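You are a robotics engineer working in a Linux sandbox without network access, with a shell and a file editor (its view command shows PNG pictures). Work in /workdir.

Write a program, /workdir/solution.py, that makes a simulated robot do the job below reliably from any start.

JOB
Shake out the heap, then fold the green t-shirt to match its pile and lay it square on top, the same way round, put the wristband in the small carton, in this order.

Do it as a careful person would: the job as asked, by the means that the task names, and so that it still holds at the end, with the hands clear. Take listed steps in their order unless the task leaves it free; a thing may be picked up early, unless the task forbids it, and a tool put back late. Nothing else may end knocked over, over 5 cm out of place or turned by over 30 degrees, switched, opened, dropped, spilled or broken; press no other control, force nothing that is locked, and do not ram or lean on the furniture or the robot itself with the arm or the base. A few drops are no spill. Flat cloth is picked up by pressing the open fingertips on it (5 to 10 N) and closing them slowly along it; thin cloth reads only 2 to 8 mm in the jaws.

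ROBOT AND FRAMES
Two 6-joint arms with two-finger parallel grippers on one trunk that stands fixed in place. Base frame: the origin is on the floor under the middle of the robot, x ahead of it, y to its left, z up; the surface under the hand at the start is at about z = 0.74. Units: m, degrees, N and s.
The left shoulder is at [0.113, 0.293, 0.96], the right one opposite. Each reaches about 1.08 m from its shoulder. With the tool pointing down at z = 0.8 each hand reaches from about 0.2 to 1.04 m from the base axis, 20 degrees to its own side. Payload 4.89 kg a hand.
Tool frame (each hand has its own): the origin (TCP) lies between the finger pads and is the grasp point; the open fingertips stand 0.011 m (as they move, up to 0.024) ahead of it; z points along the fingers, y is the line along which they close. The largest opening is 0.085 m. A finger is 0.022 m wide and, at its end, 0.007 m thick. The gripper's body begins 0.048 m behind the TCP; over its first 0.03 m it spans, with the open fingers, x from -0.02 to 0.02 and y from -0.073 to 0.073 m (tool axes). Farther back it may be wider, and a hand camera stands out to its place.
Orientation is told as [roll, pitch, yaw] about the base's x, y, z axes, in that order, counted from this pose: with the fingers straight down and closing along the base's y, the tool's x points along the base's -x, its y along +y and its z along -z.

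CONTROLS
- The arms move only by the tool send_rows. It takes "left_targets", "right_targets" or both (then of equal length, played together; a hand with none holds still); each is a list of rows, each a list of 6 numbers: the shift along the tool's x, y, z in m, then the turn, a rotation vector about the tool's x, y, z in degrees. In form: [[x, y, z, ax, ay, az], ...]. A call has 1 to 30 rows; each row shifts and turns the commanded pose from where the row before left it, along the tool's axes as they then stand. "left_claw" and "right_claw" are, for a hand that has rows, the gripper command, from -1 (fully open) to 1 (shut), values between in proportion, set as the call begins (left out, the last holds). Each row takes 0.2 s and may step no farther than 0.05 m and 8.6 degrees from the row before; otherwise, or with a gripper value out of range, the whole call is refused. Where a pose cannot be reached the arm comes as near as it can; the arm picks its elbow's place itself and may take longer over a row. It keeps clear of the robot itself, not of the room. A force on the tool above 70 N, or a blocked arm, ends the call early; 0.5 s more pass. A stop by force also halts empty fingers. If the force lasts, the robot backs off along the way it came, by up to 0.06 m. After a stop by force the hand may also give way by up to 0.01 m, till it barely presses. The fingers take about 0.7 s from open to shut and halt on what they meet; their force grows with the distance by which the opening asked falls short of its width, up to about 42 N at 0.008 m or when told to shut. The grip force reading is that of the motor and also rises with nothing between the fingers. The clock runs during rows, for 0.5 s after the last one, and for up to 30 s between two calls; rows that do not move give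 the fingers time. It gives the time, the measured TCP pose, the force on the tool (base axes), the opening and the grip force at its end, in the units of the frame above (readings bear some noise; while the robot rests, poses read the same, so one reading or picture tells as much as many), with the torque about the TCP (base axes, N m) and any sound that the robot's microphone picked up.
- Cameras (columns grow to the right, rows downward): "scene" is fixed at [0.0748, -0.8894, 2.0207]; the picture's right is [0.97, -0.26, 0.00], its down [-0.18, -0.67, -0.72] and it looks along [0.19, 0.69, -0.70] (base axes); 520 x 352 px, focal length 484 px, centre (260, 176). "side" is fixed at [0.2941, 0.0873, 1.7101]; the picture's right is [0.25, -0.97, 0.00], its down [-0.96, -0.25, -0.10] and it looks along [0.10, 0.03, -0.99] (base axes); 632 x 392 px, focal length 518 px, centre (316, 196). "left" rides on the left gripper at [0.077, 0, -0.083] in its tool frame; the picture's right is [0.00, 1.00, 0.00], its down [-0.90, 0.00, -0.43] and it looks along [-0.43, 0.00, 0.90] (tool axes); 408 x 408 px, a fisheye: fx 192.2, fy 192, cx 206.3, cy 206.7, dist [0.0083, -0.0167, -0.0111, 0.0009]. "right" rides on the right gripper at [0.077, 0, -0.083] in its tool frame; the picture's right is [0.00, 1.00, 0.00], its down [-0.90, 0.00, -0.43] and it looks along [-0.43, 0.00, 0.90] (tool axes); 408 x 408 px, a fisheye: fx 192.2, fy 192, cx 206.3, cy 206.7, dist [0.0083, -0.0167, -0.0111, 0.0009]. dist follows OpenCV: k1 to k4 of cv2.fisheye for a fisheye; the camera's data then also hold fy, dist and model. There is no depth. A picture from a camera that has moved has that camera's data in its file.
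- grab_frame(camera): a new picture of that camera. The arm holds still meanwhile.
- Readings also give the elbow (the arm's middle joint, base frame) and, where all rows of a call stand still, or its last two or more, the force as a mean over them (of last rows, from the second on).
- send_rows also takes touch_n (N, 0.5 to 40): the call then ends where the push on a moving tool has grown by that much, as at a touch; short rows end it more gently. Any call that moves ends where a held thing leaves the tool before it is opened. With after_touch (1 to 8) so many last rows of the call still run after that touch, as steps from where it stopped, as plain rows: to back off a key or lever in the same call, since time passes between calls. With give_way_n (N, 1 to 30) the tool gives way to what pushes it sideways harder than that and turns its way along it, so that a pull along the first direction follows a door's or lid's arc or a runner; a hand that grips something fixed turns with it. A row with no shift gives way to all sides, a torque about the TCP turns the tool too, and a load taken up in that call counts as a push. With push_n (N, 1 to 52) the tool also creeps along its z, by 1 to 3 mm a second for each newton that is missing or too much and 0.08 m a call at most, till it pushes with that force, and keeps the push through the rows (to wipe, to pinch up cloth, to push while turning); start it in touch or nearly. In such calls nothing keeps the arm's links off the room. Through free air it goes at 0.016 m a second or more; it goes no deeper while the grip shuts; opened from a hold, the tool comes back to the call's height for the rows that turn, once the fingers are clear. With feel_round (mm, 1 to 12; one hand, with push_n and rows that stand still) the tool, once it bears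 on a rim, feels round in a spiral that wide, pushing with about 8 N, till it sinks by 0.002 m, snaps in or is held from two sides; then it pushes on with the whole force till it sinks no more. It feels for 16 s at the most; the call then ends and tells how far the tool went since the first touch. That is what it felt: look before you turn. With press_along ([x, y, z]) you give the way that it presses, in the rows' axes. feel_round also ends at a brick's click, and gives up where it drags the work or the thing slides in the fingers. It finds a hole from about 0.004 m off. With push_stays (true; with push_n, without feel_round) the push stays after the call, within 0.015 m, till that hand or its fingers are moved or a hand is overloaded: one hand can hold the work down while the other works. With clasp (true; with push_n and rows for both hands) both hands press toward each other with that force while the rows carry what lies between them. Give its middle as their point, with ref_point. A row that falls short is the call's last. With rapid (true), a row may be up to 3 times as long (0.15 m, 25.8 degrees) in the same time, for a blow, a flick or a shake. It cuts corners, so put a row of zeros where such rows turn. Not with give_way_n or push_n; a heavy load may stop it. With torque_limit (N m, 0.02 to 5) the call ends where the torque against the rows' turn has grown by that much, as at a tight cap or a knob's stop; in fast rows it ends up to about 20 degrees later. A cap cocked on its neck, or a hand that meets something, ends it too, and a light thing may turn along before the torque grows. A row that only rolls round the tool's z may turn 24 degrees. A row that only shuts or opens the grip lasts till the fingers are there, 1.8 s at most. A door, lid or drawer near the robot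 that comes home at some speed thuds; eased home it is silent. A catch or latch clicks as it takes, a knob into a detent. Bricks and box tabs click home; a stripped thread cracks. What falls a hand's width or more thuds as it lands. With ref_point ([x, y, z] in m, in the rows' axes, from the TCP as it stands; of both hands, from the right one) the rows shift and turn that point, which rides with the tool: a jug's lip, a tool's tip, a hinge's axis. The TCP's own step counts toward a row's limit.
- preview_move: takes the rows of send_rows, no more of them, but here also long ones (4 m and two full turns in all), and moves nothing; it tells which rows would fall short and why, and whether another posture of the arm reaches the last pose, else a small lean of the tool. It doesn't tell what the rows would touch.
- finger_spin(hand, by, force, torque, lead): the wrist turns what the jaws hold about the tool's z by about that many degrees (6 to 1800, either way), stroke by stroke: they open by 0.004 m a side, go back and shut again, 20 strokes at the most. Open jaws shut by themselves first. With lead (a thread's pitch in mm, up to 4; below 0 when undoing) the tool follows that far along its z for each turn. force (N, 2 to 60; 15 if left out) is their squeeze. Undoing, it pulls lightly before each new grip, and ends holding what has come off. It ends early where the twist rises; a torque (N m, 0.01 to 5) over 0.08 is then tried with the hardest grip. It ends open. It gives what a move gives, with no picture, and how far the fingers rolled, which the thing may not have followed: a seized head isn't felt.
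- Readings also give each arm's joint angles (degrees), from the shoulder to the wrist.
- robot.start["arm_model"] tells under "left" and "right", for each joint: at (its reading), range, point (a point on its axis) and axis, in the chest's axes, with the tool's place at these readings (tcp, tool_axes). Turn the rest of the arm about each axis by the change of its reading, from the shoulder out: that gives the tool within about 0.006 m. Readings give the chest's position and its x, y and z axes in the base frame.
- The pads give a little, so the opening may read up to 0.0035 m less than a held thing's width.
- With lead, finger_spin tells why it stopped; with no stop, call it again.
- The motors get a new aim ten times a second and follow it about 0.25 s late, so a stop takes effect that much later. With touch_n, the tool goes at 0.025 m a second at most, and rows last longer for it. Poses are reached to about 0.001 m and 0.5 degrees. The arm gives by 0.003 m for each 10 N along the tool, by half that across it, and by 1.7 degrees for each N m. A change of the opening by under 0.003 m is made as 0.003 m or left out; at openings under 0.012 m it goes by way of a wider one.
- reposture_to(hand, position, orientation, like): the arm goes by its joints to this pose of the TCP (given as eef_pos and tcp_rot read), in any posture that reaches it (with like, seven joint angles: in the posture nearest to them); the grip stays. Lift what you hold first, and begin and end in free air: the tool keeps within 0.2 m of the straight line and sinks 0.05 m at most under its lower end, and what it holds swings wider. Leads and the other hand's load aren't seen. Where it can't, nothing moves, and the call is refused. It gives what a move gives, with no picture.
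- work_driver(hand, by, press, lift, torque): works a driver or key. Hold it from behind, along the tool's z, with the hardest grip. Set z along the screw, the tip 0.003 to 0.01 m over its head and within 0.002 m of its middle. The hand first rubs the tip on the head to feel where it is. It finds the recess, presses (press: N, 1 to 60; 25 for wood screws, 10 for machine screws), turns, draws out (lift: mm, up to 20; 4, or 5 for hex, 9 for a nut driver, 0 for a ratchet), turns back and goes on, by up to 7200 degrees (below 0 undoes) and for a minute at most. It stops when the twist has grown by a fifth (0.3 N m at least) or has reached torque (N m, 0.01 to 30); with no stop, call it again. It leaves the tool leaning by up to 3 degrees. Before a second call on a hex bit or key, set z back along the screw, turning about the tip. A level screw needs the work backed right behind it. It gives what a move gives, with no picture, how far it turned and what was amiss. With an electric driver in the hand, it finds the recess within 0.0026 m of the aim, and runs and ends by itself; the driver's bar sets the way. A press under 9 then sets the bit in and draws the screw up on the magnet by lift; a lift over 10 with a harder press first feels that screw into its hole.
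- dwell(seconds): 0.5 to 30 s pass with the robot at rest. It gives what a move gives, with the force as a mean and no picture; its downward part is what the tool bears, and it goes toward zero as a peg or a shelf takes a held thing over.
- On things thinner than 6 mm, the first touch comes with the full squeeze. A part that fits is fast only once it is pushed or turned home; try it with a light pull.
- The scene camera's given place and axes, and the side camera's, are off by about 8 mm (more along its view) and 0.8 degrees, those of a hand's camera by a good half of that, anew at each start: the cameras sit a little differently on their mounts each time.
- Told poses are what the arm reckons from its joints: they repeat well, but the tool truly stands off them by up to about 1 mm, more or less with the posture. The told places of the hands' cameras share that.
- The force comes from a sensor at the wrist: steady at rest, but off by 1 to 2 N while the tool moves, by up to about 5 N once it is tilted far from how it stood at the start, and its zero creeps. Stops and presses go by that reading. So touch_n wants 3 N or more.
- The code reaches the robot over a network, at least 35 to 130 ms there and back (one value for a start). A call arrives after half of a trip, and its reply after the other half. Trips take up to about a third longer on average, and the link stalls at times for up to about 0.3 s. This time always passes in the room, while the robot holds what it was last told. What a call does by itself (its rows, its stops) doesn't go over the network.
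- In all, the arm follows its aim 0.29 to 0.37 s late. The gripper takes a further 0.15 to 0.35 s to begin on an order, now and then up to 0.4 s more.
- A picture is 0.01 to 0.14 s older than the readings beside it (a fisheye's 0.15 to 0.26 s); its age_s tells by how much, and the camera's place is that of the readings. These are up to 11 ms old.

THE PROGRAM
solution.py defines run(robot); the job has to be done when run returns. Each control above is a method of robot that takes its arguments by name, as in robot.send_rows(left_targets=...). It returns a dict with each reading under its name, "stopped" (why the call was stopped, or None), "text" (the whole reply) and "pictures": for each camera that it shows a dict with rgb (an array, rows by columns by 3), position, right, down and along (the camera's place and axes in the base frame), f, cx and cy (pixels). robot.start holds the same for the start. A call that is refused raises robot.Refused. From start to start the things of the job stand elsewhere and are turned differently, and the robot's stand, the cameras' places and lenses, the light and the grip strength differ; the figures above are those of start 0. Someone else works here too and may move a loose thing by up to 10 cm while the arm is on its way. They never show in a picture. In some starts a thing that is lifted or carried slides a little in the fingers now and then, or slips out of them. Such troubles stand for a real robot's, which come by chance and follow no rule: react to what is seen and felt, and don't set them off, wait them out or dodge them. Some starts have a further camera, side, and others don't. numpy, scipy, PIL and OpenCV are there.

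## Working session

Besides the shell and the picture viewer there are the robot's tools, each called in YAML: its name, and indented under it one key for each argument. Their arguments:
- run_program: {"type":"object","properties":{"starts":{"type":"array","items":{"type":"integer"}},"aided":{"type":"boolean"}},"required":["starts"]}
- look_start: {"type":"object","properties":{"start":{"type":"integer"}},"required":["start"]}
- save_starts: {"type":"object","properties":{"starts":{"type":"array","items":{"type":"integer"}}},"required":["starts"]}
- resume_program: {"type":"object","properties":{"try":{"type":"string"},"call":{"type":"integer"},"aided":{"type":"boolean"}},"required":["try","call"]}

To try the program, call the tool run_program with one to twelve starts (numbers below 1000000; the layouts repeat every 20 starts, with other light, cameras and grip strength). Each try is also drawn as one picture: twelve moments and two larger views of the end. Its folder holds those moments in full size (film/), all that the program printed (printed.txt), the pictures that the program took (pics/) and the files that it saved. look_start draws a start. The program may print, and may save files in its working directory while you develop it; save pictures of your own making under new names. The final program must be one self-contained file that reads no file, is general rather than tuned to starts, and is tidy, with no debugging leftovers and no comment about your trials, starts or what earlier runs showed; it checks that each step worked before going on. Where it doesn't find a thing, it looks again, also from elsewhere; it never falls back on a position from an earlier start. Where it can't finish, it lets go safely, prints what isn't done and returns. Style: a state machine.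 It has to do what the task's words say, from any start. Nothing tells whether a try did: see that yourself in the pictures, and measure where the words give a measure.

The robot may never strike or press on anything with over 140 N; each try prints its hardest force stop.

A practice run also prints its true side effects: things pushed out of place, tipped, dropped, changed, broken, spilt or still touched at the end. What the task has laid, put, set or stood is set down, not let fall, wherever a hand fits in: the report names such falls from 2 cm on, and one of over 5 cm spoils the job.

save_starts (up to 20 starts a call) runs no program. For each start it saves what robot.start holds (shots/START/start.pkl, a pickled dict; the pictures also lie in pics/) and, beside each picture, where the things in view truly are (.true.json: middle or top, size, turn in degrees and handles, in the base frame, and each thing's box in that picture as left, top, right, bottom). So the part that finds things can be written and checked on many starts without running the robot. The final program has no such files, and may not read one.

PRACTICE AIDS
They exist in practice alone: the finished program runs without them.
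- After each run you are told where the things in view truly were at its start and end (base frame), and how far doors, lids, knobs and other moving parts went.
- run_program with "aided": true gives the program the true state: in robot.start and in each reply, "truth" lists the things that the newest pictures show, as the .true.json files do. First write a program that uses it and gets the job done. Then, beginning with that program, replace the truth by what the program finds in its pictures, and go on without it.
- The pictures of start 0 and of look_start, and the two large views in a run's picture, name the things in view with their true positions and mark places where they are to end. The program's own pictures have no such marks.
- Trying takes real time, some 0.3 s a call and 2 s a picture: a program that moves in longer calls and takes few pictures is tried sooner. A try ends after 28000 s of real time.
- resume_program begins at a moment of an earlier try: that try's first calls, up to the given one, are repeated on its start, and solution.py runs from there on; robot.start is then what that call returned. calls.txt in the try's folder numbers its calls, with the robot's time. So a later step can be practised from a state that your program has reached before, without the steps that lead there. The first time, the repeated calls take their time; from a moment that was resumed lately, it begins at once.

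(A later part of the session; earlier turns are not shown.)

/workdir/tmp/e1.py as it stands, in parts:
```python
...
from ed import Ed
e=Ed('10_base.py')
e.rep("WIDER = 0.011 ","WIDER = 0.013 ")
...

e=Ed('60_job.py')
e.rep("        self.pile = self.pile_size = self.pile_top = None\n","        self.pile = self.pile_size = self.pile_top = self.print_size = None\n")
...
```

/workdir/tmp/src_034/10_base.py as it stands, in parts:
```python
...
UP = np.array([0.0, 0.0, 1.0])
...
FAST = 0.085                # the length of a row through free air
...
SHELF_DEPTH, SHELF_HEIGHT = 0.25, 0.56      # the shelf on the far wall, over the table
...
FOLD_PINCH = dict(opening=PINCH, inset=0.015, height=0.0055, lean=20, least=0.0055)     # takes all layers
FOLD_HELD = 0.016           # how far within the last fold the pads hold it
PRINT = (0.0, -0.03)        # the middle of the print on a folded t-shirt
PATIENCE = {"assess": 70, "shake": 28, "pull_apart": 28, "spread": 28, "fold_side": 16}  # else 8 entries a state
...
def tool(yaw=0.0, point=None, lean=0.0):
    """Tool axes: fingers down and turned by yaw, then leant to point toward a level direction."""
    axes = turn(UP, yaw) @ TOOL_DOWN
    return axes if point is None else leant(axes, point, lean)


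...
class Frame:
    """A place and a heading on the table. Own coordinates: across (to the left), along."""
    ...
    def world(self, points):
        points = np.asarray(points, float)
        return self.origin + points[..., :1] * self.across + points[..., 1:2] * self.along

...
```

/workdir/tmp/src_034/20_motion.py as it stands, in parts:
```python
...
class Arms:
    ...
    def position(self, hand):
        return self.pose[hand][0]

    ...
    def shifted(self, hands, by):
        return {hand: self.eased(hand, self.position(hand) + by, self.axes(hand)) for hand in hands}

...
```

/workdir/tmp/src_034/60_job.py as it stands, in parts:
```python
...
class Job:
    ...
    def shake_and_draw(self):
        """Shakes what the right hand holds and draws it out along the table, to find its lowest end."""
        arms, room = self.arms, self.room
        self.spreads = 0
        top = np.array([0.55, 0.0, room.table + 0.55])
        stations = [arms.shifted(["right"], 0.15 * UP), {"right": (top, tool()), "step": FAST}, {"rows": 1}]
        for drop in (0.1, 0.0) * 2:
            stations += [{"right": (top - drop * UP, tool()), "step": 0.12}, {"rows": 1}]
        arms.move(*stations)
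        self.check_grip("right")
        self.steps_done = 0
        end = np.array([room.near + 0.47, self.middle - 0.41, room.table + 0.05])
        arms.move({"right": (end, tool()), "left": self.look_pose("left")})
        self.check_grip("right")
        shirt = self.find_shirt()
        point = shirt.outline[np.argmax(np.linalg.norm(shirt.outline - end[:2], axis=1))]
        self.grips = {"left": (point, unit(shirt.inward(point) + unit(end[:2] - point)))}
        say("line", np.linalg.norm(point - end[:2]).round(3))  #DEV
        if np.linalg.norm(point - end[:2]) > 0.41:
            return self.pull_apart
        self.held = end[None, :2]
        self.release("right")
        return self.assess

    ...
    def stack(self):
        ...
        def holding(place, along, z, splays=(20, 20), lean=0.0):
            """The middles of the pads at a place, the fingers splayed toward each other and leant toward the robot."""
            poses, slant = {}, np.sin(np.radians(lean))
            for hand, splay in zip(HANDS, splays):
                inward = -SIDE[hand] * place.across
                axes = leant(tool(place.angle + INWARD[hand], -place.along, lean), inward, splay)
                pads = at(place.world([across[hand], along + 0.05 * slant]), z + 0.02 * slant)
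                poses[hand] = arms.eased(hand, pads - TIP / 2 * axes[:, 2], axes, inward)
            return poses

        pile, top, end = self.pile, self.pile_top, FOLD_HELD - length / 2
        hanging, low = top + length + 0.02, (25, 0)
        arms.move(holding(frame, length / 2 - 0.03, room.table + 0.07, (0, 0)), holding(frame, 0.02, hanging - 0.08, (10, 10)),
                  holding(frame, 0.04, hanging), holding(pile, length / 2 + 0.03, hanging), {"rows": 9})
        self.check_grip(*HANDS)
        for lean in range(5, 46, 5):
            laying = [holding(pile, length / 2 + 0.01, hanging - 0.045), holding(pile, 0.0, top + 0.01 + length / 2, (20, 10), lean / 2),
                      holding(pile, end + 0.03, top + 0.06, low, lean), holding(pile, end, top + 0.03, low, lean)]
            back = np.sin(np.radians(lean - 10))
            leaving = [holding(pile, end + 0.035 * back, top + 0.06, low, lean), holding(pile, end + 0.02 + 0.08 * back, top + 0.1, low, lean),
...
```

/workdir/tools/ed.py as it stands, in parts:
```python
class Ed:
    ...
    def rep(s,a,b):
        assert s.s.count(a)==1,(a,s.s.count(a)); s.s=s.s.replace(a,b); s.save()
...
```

```bash
cd /workdir; cat src/30_vision.py src/40_shirt.py src/50_things.py src/55_exp.py src/15_dev.py; python tmp/t32.py 034
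```

```text
# -------------------------------------------------------------------- vision

CELL = 0.002
X_FAR, X_NEAR, Y_LEFT, Y_RIGHT = 1.14, 0.12, 0.72, -0.82
GRID = np.stack(np.meshgrid(np.arange(X_FAR, X_NEAR, -CELL), np.arange(Y_LEFT, Y_RIGHT, -CELL),
                            indexing="ij"), -1).astype(np.float32)
RING = 0.035 * np.array([heading(angle) for angle in range(0, 360, 10)])


def to_cell(points):
    points = np.asarray(points, float)
    return np.stack([(Y_LEFT - points[..., 1]) / CELL, (X_FAR - points[..., 0]) / CELL], -1)


def from_cell(cells):
    cells = np.asarray(cells, float)
    return np.stack([X_FAR - cells[..., 1] * CELL, Y_LEFT - cells[..., 0] * CELL], -1)


def sample(image, points):
    cells = to_cell(points)
    return ndimage.map_coordinates(image, [cells[..., 1], cells[..., 0]], order=1, mode="nearest")


def filled(polygon):
    mask = np.zeros(GRID.shape[:2], np.uint8)
    cv2.fillPoly(mask, [np.round(to_cell(polygon) * 16).astype(np.int32)], 1, shift=4)
    return mask > 0


def disc(radius):
    size = 2 * int(round(radius / CELL)) + 1
    return cv2.getStructuringElement(cv2.MORPH_ELLIPSE, (size, size))


def grown(mask, by):
    grow = cv2.dilate if by > 0 else cv2.erode
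    return grow(mask.astype(np.uint8), disc(abs(by))) > 0


def patches(mask, least_area):
    """The connected parts of a mask, holes filled, largest first."""
    contours, _ = cv2.findContours(mask.astype(np.uint8), cv2.RETR_EXTERNAL, cv2.CHAIN_APPROX_NONE)
    contours = [c for c in contours if cv2.contourArea(c) * CELL ** 2 >= least_area]
    return [Patch(c) for c in sorted(contours, key=cv2.contourArea, reverse=True)]


class Patch:
    """A region of the table, as a mask and as an outline."""

    def __init__(self, contour):
        mask = np.zeros(GRID.shape[:2], np.uint8)
        cv2.drawContours(mask, [contour], -1, 1, cv2.FILLED)
        self.mask = mask > 0
        self.points = GRID[self.mask].astype(float)
        self.area = len(self.points) * CELL ** 2
        self.centre = self.points.mean(0)
        line = ndimage.gaussian_filter1d(from_cell(contour[:, 0]), 1.0, axis=0, mode="wrap")
        self.outline = resample(np.vstack([line, line[:1]]), 0.003)[:-1]
        self._distance = None

    def distance(self, points):
        """Signed distance to the outline, negative inside."""
        if self._distance is None:
            inside = self.mask.astype(np.uint8)
            field = (cv2.distanceTransform(1 - inside, cv2.DIST_L2, 5)
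                     - cv2.distanceTransform(inside, cv2.DIST_L2, 5))
            self._distance = cv2.GaussianBlur((field - 0.5 * np.sign(field)) * CELL, (0, 0), 0.8)
        return sample(self._distance, points)

    def inward(self, point, reach=0.035):
        """The direction from a point of the outline into the region."""
        near = self.points[np.linalg.norm(self.points - point, axis=1) < reach]
        return unit((near.mean(0) if len(near) else self.centre) - point)

    def nearest(self, point):
        return self.outline[np.argmin(np.linalg.norm(self.outline - point, axis=1))]


def project(camera, points):
    """Picture columns and rows of points of the base frame, and whether they are in view."""
    axes = np.array([camera["right"], camera["down"], camera["along"]], np.float32)
    x, y, z = np.moveaxis((points - np.asarray(camera["position"], np.float32)) @ axes.T, -1, 0)
    radius = np.hypot(x, y) + 1e-9
    angle = np.arctan2(radius, z)
    k1, k2, k3, k4 = (float(k) for k in camera["dist"])
    square = angle * angle
    scale = angle * (1 + square * (k1 + square * (k2 + square * (k3 + square * k4)))) / radius
    return camera["cx"] + camera["f"] * scale * x, camera["cy"] + camera["fy"] * scale * y, angle < 1.07


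class TopView:
    """A hand camera's picture, drawn from straight above on a level plane."""

    def __init__(self, camera, z):
        self.camera, self.z = camera, z
        self.eye = np.asarray(camera["position"], float)
        column, row, self.seen = project(camera, np.dstack([GRID, np.full(GRID.shape[:2], z, np.float32)]))
        picture = np.asarray(camera["rgb"], np.float32)
        self.rgb = cv2.remap(picture, column.astype(np.float32), row.astype(np.float32), cv2.INTER_LINEAR)
        self.rgb *= self.seen[..., None]
        colours = self.rgb[::6, ::6][self.seen[::6, ::6]]
        pale = colours[np.ptp(colours, axis=1) < 0.35 * colours.max(1)]
        bright = pale[pale.sum(1) >= np.percentile(pale.sum(1), 40)]
        self.colour = cv2.GaussianBlur(self.rgb / np.median(bright, axis=0).astype(np.float32), (0, 0), 0.7)
        self.red, self.green, self.blue = np.moveaxis(self.colour, -1, 0)

    def cloth(self):
        tint = (self.green - self.red) / (self.green + 0.04)
        mask = (tint > 0.22) & (self.green - self.blue > 0.1 * self.green + 0.01) & (self.green > 0.07)
        return cv2.morphologyEx(mask.astype(np.uint8), cv2.MORPH_OPEN, disc(CELL)) > 0

    def raised(self, points, z):
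        """Where points of this view truly lie if they are at the height z."""
        return self.eye[:2] + (np.asarray(points) - self.eye[:2]) * (self.eye[2] - z) / (self.eye[2] - self.z)

    def lowered(self, points, z):
        """Where points at the height z show in this view."""
        return self.eye[:2] + (np.asarray(points) - self.eye[:2]) * (self.eye[2] - self.z) / (self.eye[2] - z)

    def behind(self, centre, radius):
        """The part of this view that a ball hides."""
        rays = np.dstack([GRID, np.full(GRID.shape[:2], self.z)]) - self.eye
        return np.linalg.norm(np.cross(rays, centre - self.eye), axis=2) < radius * np.linalg.norm(rays, axis=2)


# ------------------------------------------------------------- shirt outline

# Half of the flat shirt, from the middle of the collar's top: across, and along toward the hem.
NECK, COLLAR, SEAM, ARM = (0.0, 0.016), (0.055, 0.0), (0.145, 0.050), (0.190, 0.076)
CUFF_TOP, CUFF_LOW, ARMPIT, HEM = (0.259, 0.129), (0.208, 0.199), (0.168, 0.186), (0.168, 0.472)
NECKLINE = [NECK, (0.022, 0.014), (0.042, 0.008), COLLAR]
SHOULDER_WEIGHTS = np.array([3.0, 1.0, 1.0])     # of the misfits of the neckline and the two shoulders


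def mirrored(points, side=-1.0):
    return np.asarray(points, float) * [side, 1.0]


def traced(half, spacing=0.008):
    """Points and outward normals along a piece of the outline and its mirror image."""
    line = resample(np.vstack([mirrored(half)[:0:-1], half]), spacing)
    tangent = np.gradient(line, axis=0)
    tangent /= np.linalg.norm(tangent, axis=1, keepdims=True)
    return line, np.stack([tangent[:, 1], -tangent[:, 0]], 1)


def snapped(patch, frame, points, slack=0.006, rounds=12):
    """The frame moved so that the given own points come onto the patch's outline."""
    for _ in range(rounds):
        world = frame.world(points)
        gap = patch.distance(world)
        slope = np.stack([patch.distance(world + d) - patch.distance(world - d)
                          for d in np.eye(2) * CELL], 1) / (2 * CELL)
        arm = world - frame.origin
        rows = np.c_[slope, arm[:, 0] * slope[:, 1] - arm[:, 1] * slope[:, 0]]
        weighted = rows.T / (1 + (gap / slack) ** 2) ** 2
        step = -np.linalg.solve(weighted @ rows + np.diag([0.3, 0.3, 0.003]), weighted @ gap)
        frame = Frame(frame.origin + step[:2], frame.angle + np.degrees(step[2]))
    return frame


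def misfit(patch, world, normals, gap=0.02, angle=30.0):
    """0 for a point that lies on the outline and faces its way, 1 for one that is off by gap or by angle."""
    slope = [patch.distance(world + 0.004 * d) - patch.distance(world - 0.004 * d)
             for d in (normals[..., ::-1] * [-1, 1], normals)]
    return np.minimum(np.abs(patch.distance(world)) / gap + np.abs(np.degrees(np.arctan2(*slope))) / angle, 1.0)


def find_shoulders(patch):
    """The frame in which collar and shoulders best fit the outline, and the misfit of the three."""
    points, normals = traced(NECKLINE + [SEAM, ARM])
    parts = [np.abs(points[:, 0]) < 0.065, points[:, 0] >= 0.065, points[:, 0] <= -0.065]

    def rate(costs):
        return np.stack([costs[..., part].mean(-1) for part in parts], -1)

    def turned(vectors, angle):
        c, s = np.cos(angle)[..., None], np.sin(angle)[..., None]
        return np.stack([vectors[:, 1] * c - vectors[:, 0] * s, vectors[:, 1] * s + vectors[:, 0] * c], -1)

    line = patch.outline
    chord = (np.roll(line, -12, 0) - np.roll(line, 12, 0))[::2]
    angles = np.arctan2(chord[:, 1], chord[:, 0]) + np.pi / 2
    inward = np.c_[np.cos(angles), np.sin(angles)]
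    angles += np.pi * (patch.distance(line[::2] + 0.01 * inward) > patch.distance(line[::2] - 0.01 * inward))
    angles = (angles[:, None] + np.radians([-16, -8, 0, 8, 16])).ravel()
    origins = np.repeat(line[::2], 5, 0) - NECK[1] * np.c_[np.cos(angles), np.sin(angles)]
    coarse = rate(misfit(patch, origins[:, None] + turned(points, angles), turned(normals, angles), 0.04, 60.0))
    rank, body, best = 2 * coarse[:, 0] + coarse[:, 1:].min(1) + 0.5 * coarse[:, 1:].max(1), body_line(patch), None
    if body:
        across, along = body.own(origins).T
        rank += 9 * ((np.abs(across) > 0.025) | (along > 0) | (np.abs(wrap(np.degrees(angles) - body.angle)) > 15))
    for k in np.argsort(rank)[:16]:
        frame = snapped(patch, Frame(origins[k], np.degrees(angles[k])), points)
        costs = [misfit(patch, frame.world(points[parts[0]]), frame.world(normals[parts[0]]) - frame.origin).mean()]
        grips = []
        for side, part in ((1, parts[1]), (-1, parts[2])):
            hinge = mirrored(COLLAR, side)
            swung = [Frame(frame.world(hinge), frame.angle + swing) for swing in range(-15, 16, 3)]
            fits = [misfit(patch, f.world(points[part] - hinge), f.world(normals[part]) - f.origin).mean()
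                    for f in swung]
            costs.append(min(fits))
            grips.append(swung[int(np.argmin(fits))])
        if best is None or costs @ SHOULDER_WEIGHTS < best[1] @ SHOULDER_WEIGHTS:
            best = frame, np.array(costs), grips
    return best


class Layout:
    """A t-shirt's outline in a frame that heads from the collar to the hem."""

    def __init__(self, patch, frame):
        self.patch, self.frame = patch, frame
        self.points, self.outline = frame.own(patch.points), frame.own(patch.outline)
        self.size = np.ptp(self.outline, axis=0)

    def edge(self, side, along):
        """How far out the cloth reaches on one side, at a distance from the collar."""
        near = self.outline[np.abs(self.outline[:, 1] - along) < 0.006, 0]
        return float(np.max(side * near)) if len(near) else 0.0

    def end(self, across, way=1.0):
        """Where the cloth ends toward the hem, or toward the collar, at a distance from the middle."""
        near = self.outline[np.abs(self.outline[:, 0] - across) < 0.006, 1]
        return way * float(np.max(way * near)) if len(near) else 0.0

    def middles(self, alongs):
        """Points halfway between the two sides."""
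        return np.array([[(self.edge(1, along) - self.edge(-1, along)) / 2, along] for along in alongs])

    def reaches(self):
        """How far a folded t-shirt's four edges lie from the origin, for the most part and at the farthest."""
        along = np.linspace(-0.08, 0.08, 17)
        usual = [np.median([way * self.end(a, way) if axis else self.edge(way, a) for a in along])
                 for way in (1, -1) for axis in (0, 1)]
        return np.array(usual), np.r_[self.outline.max(0), -self.outline.min(0)]

    def sleeve(self, side):
        """The share of a sleeve that lies outside the body."""
        shape = np.array([(0.18, 0.07), CUFF_TOP, CUFF_LOW, (0.18, 0.19)], np.float32)
        out = (side * self.points[:, 0] > 0.18) & (self.points[:, 1] < 0.24)
        return out.sum() * CELL ** 2 / cv2.contourArea(shape)

    def is_flat(self):
        """Whether the t-shirt has its full width and length, with both sleeves out."""
        halves = np.array([[self.edge(side, along) for side in (1, -1)] for along in (0.24, 0.34, 0.44)])
        top = np.vstack([mirrored([SEAM, COLLAR]), [NECK, COLLAR, SEAM]])
        length = np.median([self.end(across) for across in top[:, 0]])
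        length -= np.mean([self.end(across, -1) - along for across, along in top])
        say("flat?", round(self.frame.angle), np.round(halves.ravel(), 3), round(length - HEM[1], 3), np.round([self.sleeve(1), self.sleeve(-1)], 2))  #DEV
        return (abs(self.frame.angle) < 20 and np.abs(halves - HEM[0]).max() < 0.02 and halves.sum(1).min() > 0.315
                and length > HEM[1] - 0.013 and min(self.sleeve(1), self.sleeve(-1)) > 0.55)

    def cuff(self, side):
        """The outermost point of a sleeve."""
        line = self.outline[self.outline[:, 1] < 0.24]
        reach = side * line[:, 0]
        return self.patch.nearest(self.frame.world(line[reach > reach.max() - 0.008].mean(0)))


def spread_layout(patch, collar):
    """The layout of a t-shirt that lies spread out, along the line from its collar to the middle of its lower half."""
    layout = Layout(patch, Frame(collar, bearing(patch.centre - collar)))
    middle = layout.frame.world(layout.middles(np.linspace(0.28, 0.42, 8)).mean(0))
    return Layout(patch, Frame(collar, bearing(middle - collar)))


def centred(patch, frame, alongs):
    """The layout along the line that runs halfway between the two sides, at these distances from a frame's origin."""
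    middles = Layout(patch, frame).middles(alongs)
    slope, offset = np.polyfit(middles[:, 1], middles[:, 0], 1)
    return Layout(patch, Frame(frame.world([offset, 0.0]), frame.angle + np.degrees(np.arctan(slope))))


def body_line(patch):
    """The middle line of a t-shirt whose lower half lies at its full width and points away, else None."""
    alongs = np.linspace(0.0, 0.16, 9)
    layout = centred(patch, centred(patch, Frame(patch.centre, 0.0), alongs).frame, alongs)
    widths = np.array([layout.edge(1, along) + layout.edge(-1, along) for along in alongs])
    return layout.frame if np.abs(widths - 2 * HEM[0]).max() < 0.025 else None


def folded_layout(patch):
    """The layout of a t-shirt with its sides folded in, from its middle and along its middle line."""
    frame, size = boxed(patch.outline)
    return centred(patch, frame, np.linspace(0.05 - size[1] / 2, size[1] / 2 - 0.03, 12))


# ------------------------------------------------------ table, pile and carton

def table_edges(view):
    """The near and the left edge of the table, from the steps in brightness."""
    grey = np.where(view.seen & ~grown(view.cloth(), 0.01), np.log(view.blue + 0.1), np.inf)
    xs, ys = GRID[:, 0, 0], GRID[0, :, 1]

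    def drops(lines):
        counts = np.isfinite(lines).sum(1)
        profile = np.where(counts > 20, np.sort(lines, 1)[np.arange(len(lines)), counts // 3], np.nan)
        return np.nan_to_num(np.roll(profile, 3) - np.roll(profile, -3))

    step = drops(grey[:, np.abs(ys - view.eye[1]) < 0.3]) * ((xs > 0.14) & (xs < 0.36))
    first = np.argmax(step > 0.5 * step.max())
    near = float(xs[first + np.argmax(step[first:first + 6])])
    step = -drops(grey[(xs > near + 0.02) & (xs < near + 0.4)].T) * ((ys > 0.45) & (ys < 0.7))
    return near, float(ys[np.argmax(step)])


def boxed(points):
    """The smallest rectangle round points: a frame at its middle that heads away, and its sizes."""
    centre, size, angle = cv2.minAreaRect(np.asarray(points, np.float32))
    frame = Frame(centre, wrap(angle, 90.0))
    return frame, np.ptp(frame.own(points), axis=0)


def corners(frame, size):
    return frame.world(np.array([[1, 1], [-1, 1], [-1, -1], [1, -1]]) * np.asarray(size) / 2)


def band_mask(view):
    warm = np.minimum(view.red, view.green)
    mask = (view.blue < 0.55 * warm) & (view.green > 0.78 * view.red) & (view.red > 0.85 * view.green) & (warm > 0.12)
    return cv2.morphologyEx(mask.astype(np.uint8), cv2.MORPH_CLOSE, disc(0.008)) > 0


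def carton_mask(view):
    return ((view.green < 0.82 * view.red) & (view.blue < 0.68 * view.red) & (view.green > 0.45 * view.red)
            & (view.red > 0.12))


def print_of(view, patch):
    """The points of the pale print that lie within a patch of cloth."""
    pale = view.red > 0.5 * (np.median(view.red[patch.mask]) + np.median(view.red[grown(patch.mask, 0.03) & ~patch.mask]))
    return GRID[pale & grown(patch.mask, -0.012)].astype(float)


def creases_of(view, patch):
    """The points within a patch of cloth that lie in narrow shadows."""
    plain = np.minimum(view.green, np.median(view.green[patch.mask]))
    around = cv2.morphologyEx(plain, cv2.MORPH_CLOSE, disc(0.01))
    return GRID[(view.green < 0.85 * around) & grown(patch.mask, -0.012)].astype(float)


def height_between(first, second, region):
    """The height of a level, patterned region, from two views of it."""
    points = GRID[filled(region)].astype(float)
    heights = first.z + np.arange(-0.05, 0.06, 0.001)
    own = sample(first.red, points)
    scores = [np.corrcoef(own, sample(second.red, second.lowered(first.raised(points, z), z)))[0, 1] for z in heights]
    return float(heights[np.argmax(scores)])


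RESUME_FROM, RESUME_STATE, STOP_AFTER = "", None, None  #DEV
TIME_CAP = 550  #DEV
def variant(number, resumed):  #DEV
    import os, json  #DEV
    if resumed:  #DEV
        names = sorted(os.listdir("/workdir/tmp/queue"))  #DEV
        if not names: return {}  #DEV
        chosen = json.load(open("/workdir/tmp/queue/" + names[0])); os.remove("/workdir/tmp/queue/" + names[0])  #DEV
        return chosen  #DEV
    return json.load(open("/workdir/tmp/variants.json")).get(str(number), {})  #DEV


ARM_MODEL = {'left': {'at': [-22.56, -27.4, 0.0, 123.3, 95.87, 89.98, -22.54], 'range': [[-170.0, 170.0], [-95.0, 112.0], [0.0, 0.0], [2.0, 164.0], [-66.0, 273.0], [-170.0, 170.0], [-175.0, 175.0]], 'point': [[0.06, 0.42, 0.0], [0.113, 0.2926, 0.0], [0.113, 0.2926, 0.0], [-0.1179, 0.3385, 0.3773], [0.2421, 0.4881, 0.3371], [0.2909, 0.3708, 0.3371], [0.3832, 0.4091, 0.237]], 'axis': [[0.0, 0.0, -1.0], [-0.3837, 0.9235, 0.0], [0.0, 0.0, 0.0], [-0.3837, 0.9235, 0.0], [0.3837, -0.9235, 0.0], [0.9235, 0.3837, -0.0005], [0.0003, 0.0005, 1.0]], 'slides': [False, False, False, False, False, False, False], 'tcp': [0.3832, 0.4091, 0.095], 'tool_axes': [[-1.0, -0.0004, 0.0003], [-0.0004, 1.0, -0.0005], [-0.0003, -0.0005, -1.0]]}, 'right': {'at': [22.91, 16.59, 0.0, 90.71, 107.36, 90.0, 22.92], 'range': [[-170.0, 170.0], [-95.0, 112.0], [0.0, 0.0], [2.0, 164.0], [-66.0, 273.0], [-170.0, 170.0], [-175.0, 175.0]], 'point': [[0.06, -0.42, 0.0], [0.0063, -0.2929, 0.0], [0.0063, -0.2929, 0.0], [0.169, -0.3663, 0.4073], [0.5138, -0.2206, 0.2908], [0.4644, -0.1036, 0.2908], [0.5566, -0.0647, 0.1909]], 'axis': [[0.0, 0.0, 1.0], [-0.3893, 0.9211, 0.0], [0.0, 0.0, 0.0], [-0.3893, 0.9211, 0.0], [0.3893, -0.9211, 0.0], [-0.9211, -0.3893, -0.0011], [0.001, 0.0004, -1.0]], 'slides': [False, False, False, False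, False, False, False], 'tcp': [0.5567, -0.0646, 0.0488], 'tool_axes': [[-1.0, 0.0002, -0.001], [0.0002, 1.0, 0.0004], [0.001, 0.0004, -1.0]]}}  #DEV
LAYOUTS = [[0.3832, 0.4091, 1.0549], [0.3897, 0.4027, 1.0241], [0.4582, 0.323, 1.0887], [0.459, 0.3215, 1.0991], [0.4316, 0.3576, 1.1061], [0.3797, 0.4126, 1.0722], [0.3986, 0.3938, 1.1127], [0.4005, 0.3921, 1.0831], [0.4692, 0.3652, 1.0887], [0.3862, 0.407, 1.0261], [0.4207, 0.3701, 1.0473], [0.4431, 0.4112, 1.0912], [0.4031, 0.3894, 1.0558], [0.3678, 0.4954, 1.0465], [0.3945, 0.3979, 1.0675], [0.3753, 0.4172, 1.0678], [0.412, 0.3797, 1.0277], [0.4893, 0.3888, 1.0689], [0.4342, 0.3543, 1.0527], [0.5193, 0.371, 1.0295]]  #DEV
034_140 lean 5 pile err 1 0 len 0.21  0.237 near [[93, -117], [-97, -122]] neck [-25, 114] ctr [-3, -18] z 0.798 0.825 0.783 w [['19.6', '20.4']] [['6.7', '6.7']]   947 955 [-0.012 -0.03 ] creases 0
034_141 lean 10 pile err 1 -1 len 0.218 0.239 near [[98, -118], [-99, -130]] neck [-6, 113] ctr [-6, -17] z 0.796 0.821 0.783 w [['19.9', '19.9']] [['6.7', '7.7']]   1017 976 [-0.008 -0.037] creases 0
034_144 lean 10 pile err 4 -2 len 0.208 0.237 near [[96, -117], [-104, -120]] neck [-16, 125] ctr [-6, -13] z 0.796 0.818 0.777 w [['8.8', '7.2']] [['7.2', '6.5']]   1094 979 [-0.005 -0.033] creases 0
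034_146 lean 10 pile err 4 -1 len 0.222 0.241 near [[97, -121], [-97, -124]] neck [-19, 105] ctr [-5, -21] z 0.797 0.824 0.783 w [['8.5', '7.1']] [['8.2', '6.8']]   966 987 [-0.004 -0.04 ] creases 0
034_148 lean 10 pile err 2 0 len 0.232 0.246 near [[98, -111], [-89, -120]] neck [-26, 127] ctr [-9, -10] z 0.796 0.818 0.782 w [['6.9', '9.2']] [['6.0', '7.6']]   949 972 [-0.003 -0.026] creases 0
034_150 lean 10 pile err 4 0 len 0.224 0.246 near [[103, -110], [-98, -127]] neck [-9, 119] ctr [-2, -16] z 0.797 0.82 0.783 w [['7.5', '7.5']] [['6.3', '6.9']]   994 944 [-0.001 -0.025] creases 0
034_151 lean 10 pile err 3 0 len 0.217 0.24  near [[96, -117], [-90, -119]] neck [-3, 129] ctr [-8, -12] z 0.795 0.817 0.78 w [['19.9', '19.6']] [['7.3', '6.7']]   992 909 [ 0.008 -0.024] creases 21
034_152 lean 10 pile err 3 1 len 0.221 0.237 near [[105, -117], [-103, -125]] neck [-23, 115] ctr [-1, -19] z 0.796 0.821 0.783 w [['19.5', '19.5']] [['7.3', '6.3']]   967 943 [-0.005 -0.038] creases 0
034_153 lean 5 pile err 2 0 len 0.229 0.243 near [[99, -119], [-105, -126]] neck [-10, 116] ctr [-5, -18] z 0.797 0.823 0.783 w [['19.8', '20.1']] [['6.8', '7.2']]   1078 1025 [-0.017 -0.039] creases 0
034_154 lean 5 pile err 3 -2 len 0.217 0.235 near [[101, -113], [-103, -123]] neck [-24, 117] ctr [-8, -14] z 0.796 0.818 0.785 w [['19.6', '20.1']] [['6.8', '6.0']]   989 959 [-0.001 -0.024] creases 0
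034_156 lean 10 pile err 3 -1 len 0.22  0.236 near [[98, -111], [-108, -117]] neck [-1, 117] ctr [-4, -14] z 0.795 0.819 0.783 w [['8.0', '7.2']] [['6.7', '6.4']]   986 972 [-0.001 -0.038] creases 0
034_157 lean 25 pile err 7 0 len 0.223 0.233 near [[100, -106], [-111, -108]] neck [-2, 127] ctr [-6, -3] z 0.797 0.818 0.773 w [['8.8', '8.4']] [['6.8', '7.2']]   1053 985 [ 0.011 -0.023] creases 0
```

```bash
cd /workdir; grep -h "beyond" runs/034_start*/log.txt; grep -h "TRUE" runs/034_start*/log.txt; grep -n -B12 -A6 "SETBACK" runs/034_start157/log.txt | cut -c1-220
```

```text
beyond l f r n [0.001 0.005 0.005 0.008] sticks [0.007 0.008 0.006 0.003] print 947 955 [-0.012 -0.03 ] creases 0
beyond l f r n [-0.007  0.004  0.006  0.01 ] sticks [0.004 0.008 0.003 0.005] print 1017 976 [-0.008 -0.037] creases 0
beyond l f r n [-0.004  0.008  0.004  0.004] sticks [0.004 0.006 0.003 0.002] print 1094 979 [-0.005 -0.033] creases 0
beyond l f r n [-0.007 -0.006  0.001  0.013] sticks [0.004 0.005 0.005 0.005] print 966 987 [-0.004 -0.04 ] creases 0
beyond l f r n [-0.008  0.015  0.017  0.004] sticks [0.002 0.009 0.009 0.002] print 949 972 [-0.003 -0.026] creases 0
beyond l f r n [-0.006  0.007 -0.003  0.011] sticks [0.004 0.007 0.002 0.002] print 994 944 [-0.001 -0.025] creases 0
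beyond l f r n [-0.01   0.015  0.012  0.005] sticks [0.003 0.008 0.006 0.003] print 992 909 [ 0.008 -0.024] creases 21
beyond l f r n [-0.001  0.004 -0.001  0.01 ] sticks [0.003 0.007 0.002 0.002] print 967 943 [-0.005 -0.038] creases 0
beyond l f r n [-0.002  0.003  0.005  0.016] sticks [0.008 0.005 0.002 0.006] print 1078 1025 [-0.017 -0.039] creases 0
beyond l f r n [-0.009  0.005  0.007  0.01 ] sticks [0.004 0.006 0.004 0.006] print 989 959 [-0.001 -0.024] creases 0
beyond l f r n [0.001 0.008 0.006 0.005] sticks [0.008 0.011 0.003 0.002] print 986 972 [-0.001 -0.038] creases 0
beyond l f r n [-0.     0.011  0.002  0.001] sticks [0.004 0.005 0.001 0.005] print 1053 985 [ 0.011 -0.023] creases 0
TRUE pile [0.446, -0.455, 0.771] -8.0 centre [-3, -18] corners [[-97, -122], [-108, 105], [84, 114], [93, -117]] neck [-25, 114] z 0.798 0.825 0.783 own [[71, 71], [-47, 58], [37, 21], [-31, 49]]
TRUE pile [0.425, -0.43, 0.771] 15.0 centre [-6, -17] corners [[98, -118], [-99, -130], [-116, 104], [93, 93]] neck [-6, 113] z 0.796 0.821 0.783 own [[41, 79], [-44, 73], [1, 44], [9, 26]]
TRUE pile [0.402, -0.443, 0.771] 0.0 centre [-6, -13] corners [[96, -117], [-104, -120], [-106, 112], [84, 114]] neck [-16, 125] z 0.796 0.818 0.777 own [[54, 62], [-42, 82], [24, 32], [-33, 39]]
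TRUE pile [0.409, -0.452, 0.771] 7.0 centre [-5, -21] corners [[97, -121], [-97, -124], [-105, 93], [94, 102]] neck [-19, 105] z 0.797 0.824 0.783 own [[24, 66], [-73, 63], [9, 29], [-10, 1]]
TRUE pile [0.404, -0.455, 0.771] -3.0 centre [-9, -10] corners [[-89, -120], [-118, 106], [86, 125], [98, -111]] neck [-26, 127] z 0.796 0.818 0.782 own [[52, 69], [-84, 60], [-2, 35], [-28, 35]]
TRUE pile [0.411, -0.461, 0.771] 7.0 centre [-2, -16] corners [[103, -110], [-98, -127], [-99, 105], [91, 113]] neck [-9, 119] z 0.797 0.82 0.783 own [[55, 65], [-37, 50], [-4, 50], [30, 29]]
TRUE pile [0.404, -0.451, 0.771] -1.0 centre [-8, -12] corners [[-90, -119], [-119, 101], [84, 120], [96, -117]] neck [-3, 129] z 0.795 0.817 0.78 own [[48, 68], [-56, 55], [-51, 41], [-56, 49]]
TRUE pile [0.414, -0.441, 0.771] 2.0 centre [-1, -19] corners [[105, -117], [-103, -125], [-96, 105], [97, 114]] neck [-23, 115] z 0.796 0.821 0.783 own [[34, 56], [-43, 60], [15, 15], [-9, 45]]
TRUE pile [0.447, -0.336, 0.771] -4.0 centre [-5, -18] corners [[-105, -126], [-109, 106], [88, 99], [99, -119]] neck [-10, 116] z 0.797 0.823 0.783 own [[34, 57], [-52, 62], [13, 34], [-2, 35]]
TRUE pile [0.439, -0.42, 0.771] -7.0 centre [-8, -14] corners [[-103, -123], [-116, 101], [65, 123], [101, -113]] neck [-24, 117] z 0.796 0.818 0.785 own [[38, 61], [-67, 78], [-1, 21], [19, 44]]
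TRUE pile [0.418, -0.432, 0.771] 16.0 centre [-4, -14] corners [[98, -111], [-108, -117], [-119, 101], [101, 89]] neck [-1, 117] z 0.795 0.819 0.783 own [[48, 87], [-32, 74], [10, 31], [-33, 13]]
TRUE pile [0.35, -0.429, 0.771] 3.0 centre [-6, -3] corners [[100, -106], [-111, -108], [-102, 123], [99, 114]] neck [-2, 127] z 0.797 0.818 0.773 own [[55, 99], [-51, 87], [-71, 44], [-7, 10]]
36-    #37 t61.3 r303 l [0.739, 0.142, 0.774] [0, 0, 0] w2.8 F[-1, -2, 0] r [0.738, -0.315, 0.775] [0, 0, 0] w4.4 F[-1, 2, 1] 
37-    #38 t62.8 r314 l [0.74, 0.143, 0.774] [0, 0, 0] w45.2 F[0, 0, 0] r [0.739, -0.316, 0.774] [0, 0, 0] w44.4 F[0, 0, 0] 
38-    #39 t64.9 r320 l [0.56, -0.006, 1.149] [0, 0, 0] w45.2 F[0, 0, 0] r [0.56, -0.465, 1.15] [0, 0, 0] w44.4 F[0, 0, 0] 
39-== assess t 64.9 calls 39
40-pile [ 0.357 -0.429] 3.0 [0.203 0.227] [([0.35, -0.429, 0.771], 3.0), ([0.361, -0.423, 0.75], 1.0)]
41-   truth {'centre': [0.645, -0.154, 0.746], 'top_z': 0.769, 'own_corners': [[0.62, -0.12, 0.745], [0.779, 0.123, 0.743], [0.424, -0.015, 0.747], [0.722, -0.329, 0.743]], 'lies_open': 0.67, 'neck': [0.5, -0.283, 0.742]
42-   truth {'centre': [0.645, -0.154, 0.746], 'top_z': 0.769, 'own_corners': [[0.62, -0.12, 0.745], [0.779, 0.123, 0.743], [0.424, -0.015, 0.747], [0.722, -0.329, 0.743]], 'lies_open': 0.67, 'neck': [0.5, -0.283, 0.742]
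43-assess area 0.120 costs [0.37 0.21 0.65] 1.96 [ 0.491 -0.289] 40 face_up True
44-== shake t 64.9 calls 42
45-    #43 t68.9 r325 l [0.471, 0.34, 1.099] [0, 0, 0] w45.2 F[0, 0, 0] 
46-    #44 t72.2 r333 r [0.774, 0.109, 0.764] [0, 0, -29] w44.8 F[-1, -1, 5] 
47-    #45 t73.7 r345 r [0.774, 0.108, 0.766] [0, 0, -29] w3.6 F[-1, -2, 8] 
48:SETBACK the right arm would meet the room at [0.7  0.07 1.04]
49-    #46 t74.6 r352 l [0.47, 0.34, 1.1] [0, 0, 0] w45.2 F[0, 0, 0] 
50-    #47 t75.7 r361 l [0.47, 0.34, 1.1] [0, 0, 0] w45.2 F[0, 0, 0] 
51-    #48 t81.5 r407 r [0.639, -0.057, 0.84] [0, 0, -29] w3.6 F[0, 0, 0] 
52-    #49 t84.8 r430 r [0.639, -0.057, 0.776] [0, 0, -29] w3.6 F[0, 0, 2] 
53-    #50 t86.5 r444 r [0.639, -0.057, 0.775] [0, 0, -29] w45.2 F[1, 0, 1] 
54-    #51 t89.0 r457 l [0.561, -0.008, 1.149] [0, 0, 0] w45.2 F[0, 0, 0] r [0.559, -0.467, 1.151] [0, 0, 0] w45.2 F[0, 0, 0] 
```

```bash
cd /workdir; cat tools/ed.py tools/build.py; python - <<'E'
import sys; sys.path.insert(0,'tools')
from ed import Ed
e=Ed('10_base.py')
e.rep("FOLD_HELD = 0.016           # how far within the last fold the pads hold it\n",
"FOLD_HELD = 0.019           # how far within the last fold the pads hold it\nSETTLING = 0.004, 1.5       # a t-shirt that is let go shifts to the right and turns clockwise by this much\n")
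e=Ed('60_job.py')
e.rep("along + 0.05 * slant","along + 0.04 * slant")
e.rep("        pile, top, end = self.pile, self.pile_top, FOLD_HELD - length / 2\n",
"        pile = Frame(self.pile.world([SETTLING[0], 0.0]), self.pile.angle + SETTLING[1])\n        top, end = self.pile_top, FOLD_HELD - length / 2\n")
e.rep("""        stations = [arms.shifted(["right"], 0.15 * UP), {"right": (top, tool()), "step": FAST}, {"rows": 1}]
""","""        back = min(0.0, room.far - SHELF_DEPTH - 0.1 - arms.position("right")[0])
        stations = [arms.shifted(["right"], [back, 0.0, 0.15]), {"right": (top, tool()), "step": FAST}, {"rows": 1}]
""")
E
grep -n "SETTLING\|back = " src/*.py; python tools/build.py; cat tmp/t14.py | head -30; cat tmp/dry2.py | head -60
```

```text
class Ed:
    def __init__(s,p): s.p='/workdir/src/'+p; s.s=open(s.p).read()
    def rep(s,a,b):
        assert s.s.count(a)==1,(a,s.s.count(a)); s.s=s.s.replace(a,b); s.save()
    def between(s,a,b,new):
        assert s.s.count(a)==1,(a,s.s.count(a))
        i=s.s.index(a); j=s.s.index(b,i); s.s=s.s[:i]+new+s.s[j:]; s.save()
    def save(s): open(s.p,'w').write(s.s)
import glob,sys,re
final='final' in sys.argv
out=[]
for f in sorted(glob.glob('/workdir/src/[0-9]*.py')):
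    for l in open(f):
        t=l.rstrip('\n')
        if t.endswith('#DEV'):
            if not final: out.append(t)
        elif t.endswith('#FINAL'):
            if final: out.append(t[:-6].rstrip())
        else: out.append(t)
s='\n'.join(out)+'\n'
if final:
    s=re.sub(r'\n{4,}','\n\n\n',s); s=re.sub(r'\n\n\n(    )',r'\n\n\1',s).lstrip('\n')
open(sys.argv[2] if len(sys.argv)>2 else '/workdir/solution.py','w').write(s)
compile(s,'s','exec'); print(len(s.split('\n')),'lines')
src/10_base.py:38:SETTLING = 0.004, 1.5       # a t-shirt that is let go shifts to the right and turns clockwise by this much
src/60_job.py:177:        back = min(0.0, room.far - SHELF_DEPTH - 0.1 - arms.position("right")[0])
src/60_job.py:493:        pile = Frame(self.pile.world([SETTLING[0], 0.0]), self.pile.angle + SETTLING[1])
src/60_job.py:502:            back = np.sin(np.radians(lean - 10))
1340 lines
# kinematic dry run of the folding, stacking and band states over extreme layouts
import sys,os,glob,json; sys.path.insert(0,'/workdir/tools')
from mock import *
globals().update(G)
os.chdir('/workdir/tmp/mock')
def poly(fr,half): return patches(filled(fr.world(np.vstack([half,mirrored(half)[::-1]]))),0)[0]
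class V: 
    colour=np.zeros(GRID.shape[:2]+(3,))
def trial(near,mid,pile,yaw,ang=0,dy=0):
    for f in glob.glob('*'): os.remove(f)
    global GAP; GAP=[]
    m=Mock(10,[]); m.gaps=GAP; m.grab_frame=lambda camera: dict(pictures={camera:None}); J=Job(m); J.draw=lambda *a,**k:None; J.arms.truth=None
    J.room.near,J.room.far,J.room.left=near,near+0.8,mid+0.59; J.middle=mid
    J.things=np.array([[0.5,mid+0.28]]); J.pile,J.pile_size,J.pile_top=Frame(pile,yaw),np.array([0.209,0.233]),0.781
    J.arms.move({h:J.look_pose(h) for h in HANDS},step=FAST)
    fr=Frame((J.room.front+0.03,mid+dy),ang); half=np.array(NECKLINE+[SEAM,ARM,CUFF_TOP,CUFF_LOW,ARMPIT,HEM]); strip=np.array(NECKLINE+[(0.105,0.028),(0.105,0.472)])
    flat=poly(fr,half); one=patches(filled(fr.world(np.vstack([strip,mirrored(half)[::-1]]))),0)[0]
    seq=[one,poly(fr,strip),poly(fr,strip),poly(fr,np.array([(0.105,0),(0.105,0.235)]))]
    J.find_shirt=lambda *a: seq.pop(0); J.find_pile=lambda: True
    J.layout=Layout(flat,fr); J.sides=[1,-1]; st=J.fold_side
    try:
        while st.__name__!='inspect': name=st.__name__; st=st()
        res='ok'
    except Setback as e: res=f'{name} {J.sides}: {e}'
    print([round(min(g for g,t in GAP[a:b]),3) for a,b in ((0,len(GAP)),)],min(GAP)[1],near,mid,pile,yaw,ang,res,[l for l in open('log.txt').read().split('\n') if l.startswith(('lean','hands'))])
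for a in [(0.18,-0.04,(0.35,-0.429),3),(0.18,-0.04,(0.363,-0.447),7),(0.23,-0.045,(0.41,-0.46),7),(0.18,-0.04,(0.365,-0.44),-5),(0.18,-0.04,(0.365,-0.44),10),(0.23,-0.01,(0.44,-0.42),26),(0.23,-0.04,(0.445,-0.455),-8),(0.285,-0.04,(0.475,-0.46),0),(0.285,0.055,(0.475,-0.35),0),(0.285,0.055,(0.475,-0.35),0,5),(0.285,-0.04,(0.475,-0.46),0,-5)]: trial(*a)
# kinematic dry run of the band step and of set_down
import sys,os,glob; sys.path.insert(0,'/workdir/tools')
from mock import *
globals().update(G)
os.chdir('/workdir/tmp/mock')
def job(near,mid,left=None):
    m=Mock(10,[]); m.grab_frame=lambda camera: dict(pictures={camera:None}); J=Job(m); J.draw=lambda *a,**k:None; J.arms.truth=None
    J.room.near,J.room.far,J.room.left=near,near+0.8,left or mid+0.6; J.middle=mid
    J.pile,J.pile_size,J.pile_top=Frame((near+0.19,mid-0.41),0),np.array([0.209,0.233]),0.781; J.things=np.array([[near+0.1,mid+0.3]])
    J.arms.move({h:J.look_pose(h) for h in HANDS},step=FAST); return J
box=lambda c,a,s: patches(filled(corners(Frame(c,a),s)),0)[0]
for near,mid,left,band,carton,ang in [(0.18,-0.04,0.567,(0.314,0.281),(0.472,0.359),-20),(0.23,-0.04,0.567,(0.317,0.339),(0.454,0.364),0),(0.18,-0.04,0.567,(0.22,0.29),(0.432,0.293),9),(0.23,-0.04,0.567,(0.26,0.4),(0.37,0.36),30),
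   (0.285,0.07,0.66,(0.38,0.408),(0.533,0.443),15),(0.23,-0.04,0.567,(0.32,0.43),(0.5,0.45),-35),(0.23,-0.04,0.567,(0.36,0.24),(0.38,0.34),10),(0.285,-0.04,0.567,(0.44,0.32),(0.65,0.33),-14),(0.18,-0.04,0.567,(0.3,0.2),(0.335,0.3),50)]:
    J=job(near,mid,left); J.tries['take_band']=1; J.arms.holds=lambda h: True
    J.find_thing=lambda m,a,name: box(carton,ang,(0.12,0.1)) if name=='carton' else box(band,0,(0.05,0.05))
    try:
        st=J.take_band(); r1=J.arms.reading['left_tcp_rot']; st(); res='ok'
    except Setback as e: res=str(e)
    print(band,carton,res,np.round(r1))
for near,mid,left in ((0.23,-0.034,0.567),(0.18,-0.04,0.567),(0.285,0.07,0.66)):
  for name in ('stack','spread','pull','fold'):
    for held in (['left'],['right'],['left','right']):
        J=job(near,mid,left); A=J.arms
        st={'stack':J.abreast([near+0.3,mid-0.41],1.05,0.15,INWARD),'spread':J.abreast([near+0.33,mid],1.24,0.3,INWARD),'pull':J.abreast([J.room.front+0.2,mid],1.16,0.5,AHEAD),'fold':J.abreast([J.room.front+0.3,mid],0.85,0.13,INWARD)}[name]
        try:
            A.move(J.abreast([near+0.35,mid],1.1,0.3,INWARD if name!='pull' else AHEAD)); A.move(st); A.gripping={'left','right'}; A.holds=lambda h: h in held
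            J.set_down(held); A.holds=lambda h: False; J.let_go(); ok=all(np.linalg.norm(A.position(h)-J.look_pose(h)[0])<0.01 for h in HANDS)
            if not ok: print(near,name,held,'not back')
        except Setback as e: print(near,name,held,e)
```

```bash
cd /workdir; python tmp/t14.py; python tmp/dry2.py; python tools/build.py final tmp/final.py; python -m pyflakes tmp/final.py 2>&1 | head; grep -n "DEV\|say(\|truth\|open(" tmp/final.py; awk 'length>130' tmp/final.py | wc -l; awk '{ if (length>m) m=length } END {print m}' tmp/final.py; head -12 tmp/final.py
```

```text
[np.float64(0.04)] (40, 3, [0.56, 0.01, 1.15]) 0.18 -0.04 (0.35, -0.429) 3 0 ok ["hands ('left', 'right') 45", "hands ('right', 'left') 45", 'lean 30']
[np.float64(0.04)] (40, 3, [0.56, 0.01, 1.15]) 0.18 -0.04 (0.363, -0.447) 7 0 ok ["hands ('left', 'right') 45", "hands ('right', 'left') 45", 'lean 25']
[np.float64(0.04)] (40, 3, [0.56, 0.01, 1.15]) 0.23 -0.045 (0.41, -0.46) 7 0 ok ["hands ('left', 'right') 45", "hands ('right', 'left') 45", 'lean 10']
[np.float64(0.04)] (40, 3, [0.56, 0.01, 1.15]) 0.18 -0.04 (0.365, -0.44) -5 0 ok ["hands ('left', 'right') 45", "hands ('right', 'left') 45", 'lean 20']
[np.float64(0.04)] (40, 3, [0.56, 0.01, 1.15]) 0.18 -0.04 (0.365, -0.44) 10 0 ok ["hands ('left', 'right') 45", "hands ('right', 'left') 45", 'lean 25']
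[np.float64(0.04)] (40, 3, [0.56, 0.04, 1.15]) 0.23 -0.01 (0.44, -0.42) 26 0 ok ["hands ('left', 'right') 45", "hands ('right', 'left') 45", 'lean 10']
[np.float64(0.04)] (40, 3, [0.56, 0.01, 1.15]) 0.23 -0.04 (0.445, -0.455) -8 0 ok ["hands ('left', 'right') 45", "hands ('right', 'left') 45", 'lean 5']
[np.float64(0.04)] (35, 7, [0.36, 0.02, 0.78]) 0.285 -0.04 (0.475, -0.46) 0 0 ok ["hands ('left', 'right') 45", "hands ('right', 'left') 45", 'lean 5']
[np.float64(0.04)] (34, 7, [0.36, 0.12, 0.78]) 0.285 0.055 (0.475, -0.35) 0 0 ok ["hands ('left', 'right') 45", "hands ('right', 'left') 45", 'lean 5']
[np.float64(0.029)] (11, 3, [0.44, 0.01, 0.83]) 0.285 0.055 (0.475, -0.35) 0 5 ok ["hands ('left', 'right') 45", "hands ('right', 'left') 45", 'lean 5']
[np.float64(0.023)] (23, 3, [0.74, -0.1, 0.82]) 0.285 -0.04 (0.475, -0.46) 0 -5 ok ["hands ('left', 'right') 45", "hands ('right', 'left') 45", 'lean 5']
(0.314, 0.281) (0.472, 0.359) ok [2. 4. 0.]
(0.317, 0.339) (0.454, 0.364) ok [2. 5. 0.]
(0.22, 0.29) (0.432, 0.293) ok [13. 15.  2.]
(0.26, 0.4) (0.37, 0.36) ok [ 2. 20.  0.]
(0.38, 0.408) (0.533, 0.443) ok [0. 0. 0.]
(0.32, 0.43) (0.5, 0.45) ok [-0. 10. -0.]
(0.36, 0.24) (0.38, 0.34) ok [ 0.  0. 80.]
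(0.44, 0.32) (0.65, 0.33) ok [ 0.  0. -0.]
(0.3, 0.2) (0.335, 0.3) ok [ 0.  0. 45.]
1247 lines
python3.13: No module named pyflakes
3
143
from collections import Counter
from contextlib import suppress

import cv2
import numpy as np
from scipy import ndimage
from scipy.spatial.transform import Rotation

HANDS = ("left", "right")
OTHER = {"left": "right", "right": "left"}
SIDE = {"left": 1.0, "right": -1.0}
AHEAD = {"left": 0.0, "right": 0.0}         # the hands' yaws, the jaws closing sideways
```

```bash
cd /workdir; python - <<'E'
import ast,re,collections
s=open('tmp/final.py').read(); t=ast.parse(s)
words=collections.Counter(re.findall(r'[A-Za-z_]\w*',re.sub(r'""".*?"""|#.*','',s,flags=0)))
names=set()
for n in ast.walk(t):
    if isinstance(n,(ast.FunctionDef,ast.ClassDef)): names.add(n.name)
    if isinstance(n,ast.Name) and isinstance(n.ctx,ast.Store): names.add(n.id)
    if isinstance(n,ast.Attribute) and isinstance(n.ctx,ast.Store): names.add(n.attr)
    if isinstance(n,ast.arg): names.add(n.arg)
print([n for n in names if words[n]<2])
for f in ast.walk(t):
    if isinstance(f,ast.FunctionDef):
        st={n.id for n in ast.walk(f) if isinstance(n,ast.Name) and isinstance(n.ctx,ast.Store)}|{a.arg for a in f.args.args}
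        ld={n.id for n in ast.walk(f) if isinstance(n,ast.Name) and isinstance(n.ctx,ast.Load)}
        if st-ld-{'_','self'}: print(f.name,st-ld)
ld={n.attr for n in ast.walk(t) if isinstance(n,ast.Attribute) and isinstance(n.ctx,ast.Load)}
print({n.attr for n in ast.walk(t) if isinstance(n,ast.Attribute) and isinstance(n.ctx,ast.Store)}-ld)
E
awk 'length>120 {print NR": "length": "$0}' tmp/final.py
```

```text
['ARMPIT', 'OTHER']
boxed {'size'}
stack {'usual', 'farthest'}
{'camera'}
161: 130:         """Balls (x, y, z, radius) that cover the arm from the upper arm to the fingertips, its bulky parts with some to spare."""
641: 122:     pale = view.red > 0.5 * (np.median(view.red[patch.mask]) + np.median(view.red[grown(patch.mask, 0.03) & ~patch.mask]))
713: 127:         clear = [{h: arms.eased(h, np.clip(arms.position(h), low, high), arms.axes(h)) for h in hands} for low, high in bounds]
759: 126:             poses[hand] = self.arms.eased(hand, at(point + inset * inward, self.room.table + height) - TIP * axes[:, 2], axes,
806: 122:         for share, rise, tilt in ((0.12, 0.4, 0.0), (0.4, 0.8, 0.3), (0.65, 0.7, 0.7), (0.9, 0.25, 1.0), (1.0, 0.0, 1.0)):
825: 132:         arms.move({hand: arms.eased(hand, arms.position(hand) + at(-0.04 * way, 0.05), upright[hand]) for hand in HANDS}, step=FAST)
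878: 122:             self.things = np.vstack([view.raised(thing.outline[::4], self.room.table + THING_HEIGHT) for thing in things])
953: 123:             arms.move({hand: (at(marks[hand] + CAMERA_OUT * heading(yaws[hand]), self.room.table + 0.38), tool(yaws[hand]))
985: 128:             self.grips = {hand: (shirt.nearest(shoulder.world(mirrored(np.subtract(SEAM, COLLAR), SIDE[hand]))), shoulder.along)
1057: 122:             stations += [dict(self.abreast(centre + [swing, 0], high - abs(swing), span, INWARD), step=0.13), {"rows": 1}]
1110: 128:         arms.move({"left": self.aside(), "right": (at([room.front + 0.25, self.middle], room.table + 0.36), tool())}, step=FAST)
1114: 124:         if np.abs(layout.size - ROUNDING * self.pile_size).max() > 0.026 or layout.patch.area < 0.83 * np.prod(layout.size):
1134: 127:         arms.move(holding(frame, length / 2 - 0.03, room.table + 0.07, (0, 0)), holding(frame, 0.02, hanging - 0.08, (10, 10)),
1138: 137:             laying = [holding(pile, length / 2 + 0.01, hanging - 0.045), holding(pile, 0.0, top + 0.01 + length / 2, (20, 10), lean / 2),
1141: 143:             leaving = [holding(pile, end + 0.035 * back, top + 0.06, low, lean), holding(pile, end + 0.02 + 0.08 * back, top + 0.1, low, lean),
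1183: 122:         rooms = {yaw: min(0.03, *side * self.carton.distance(Frame(place, yaw).world(tips))) for yaw in range(-90, 91, 5)}
```

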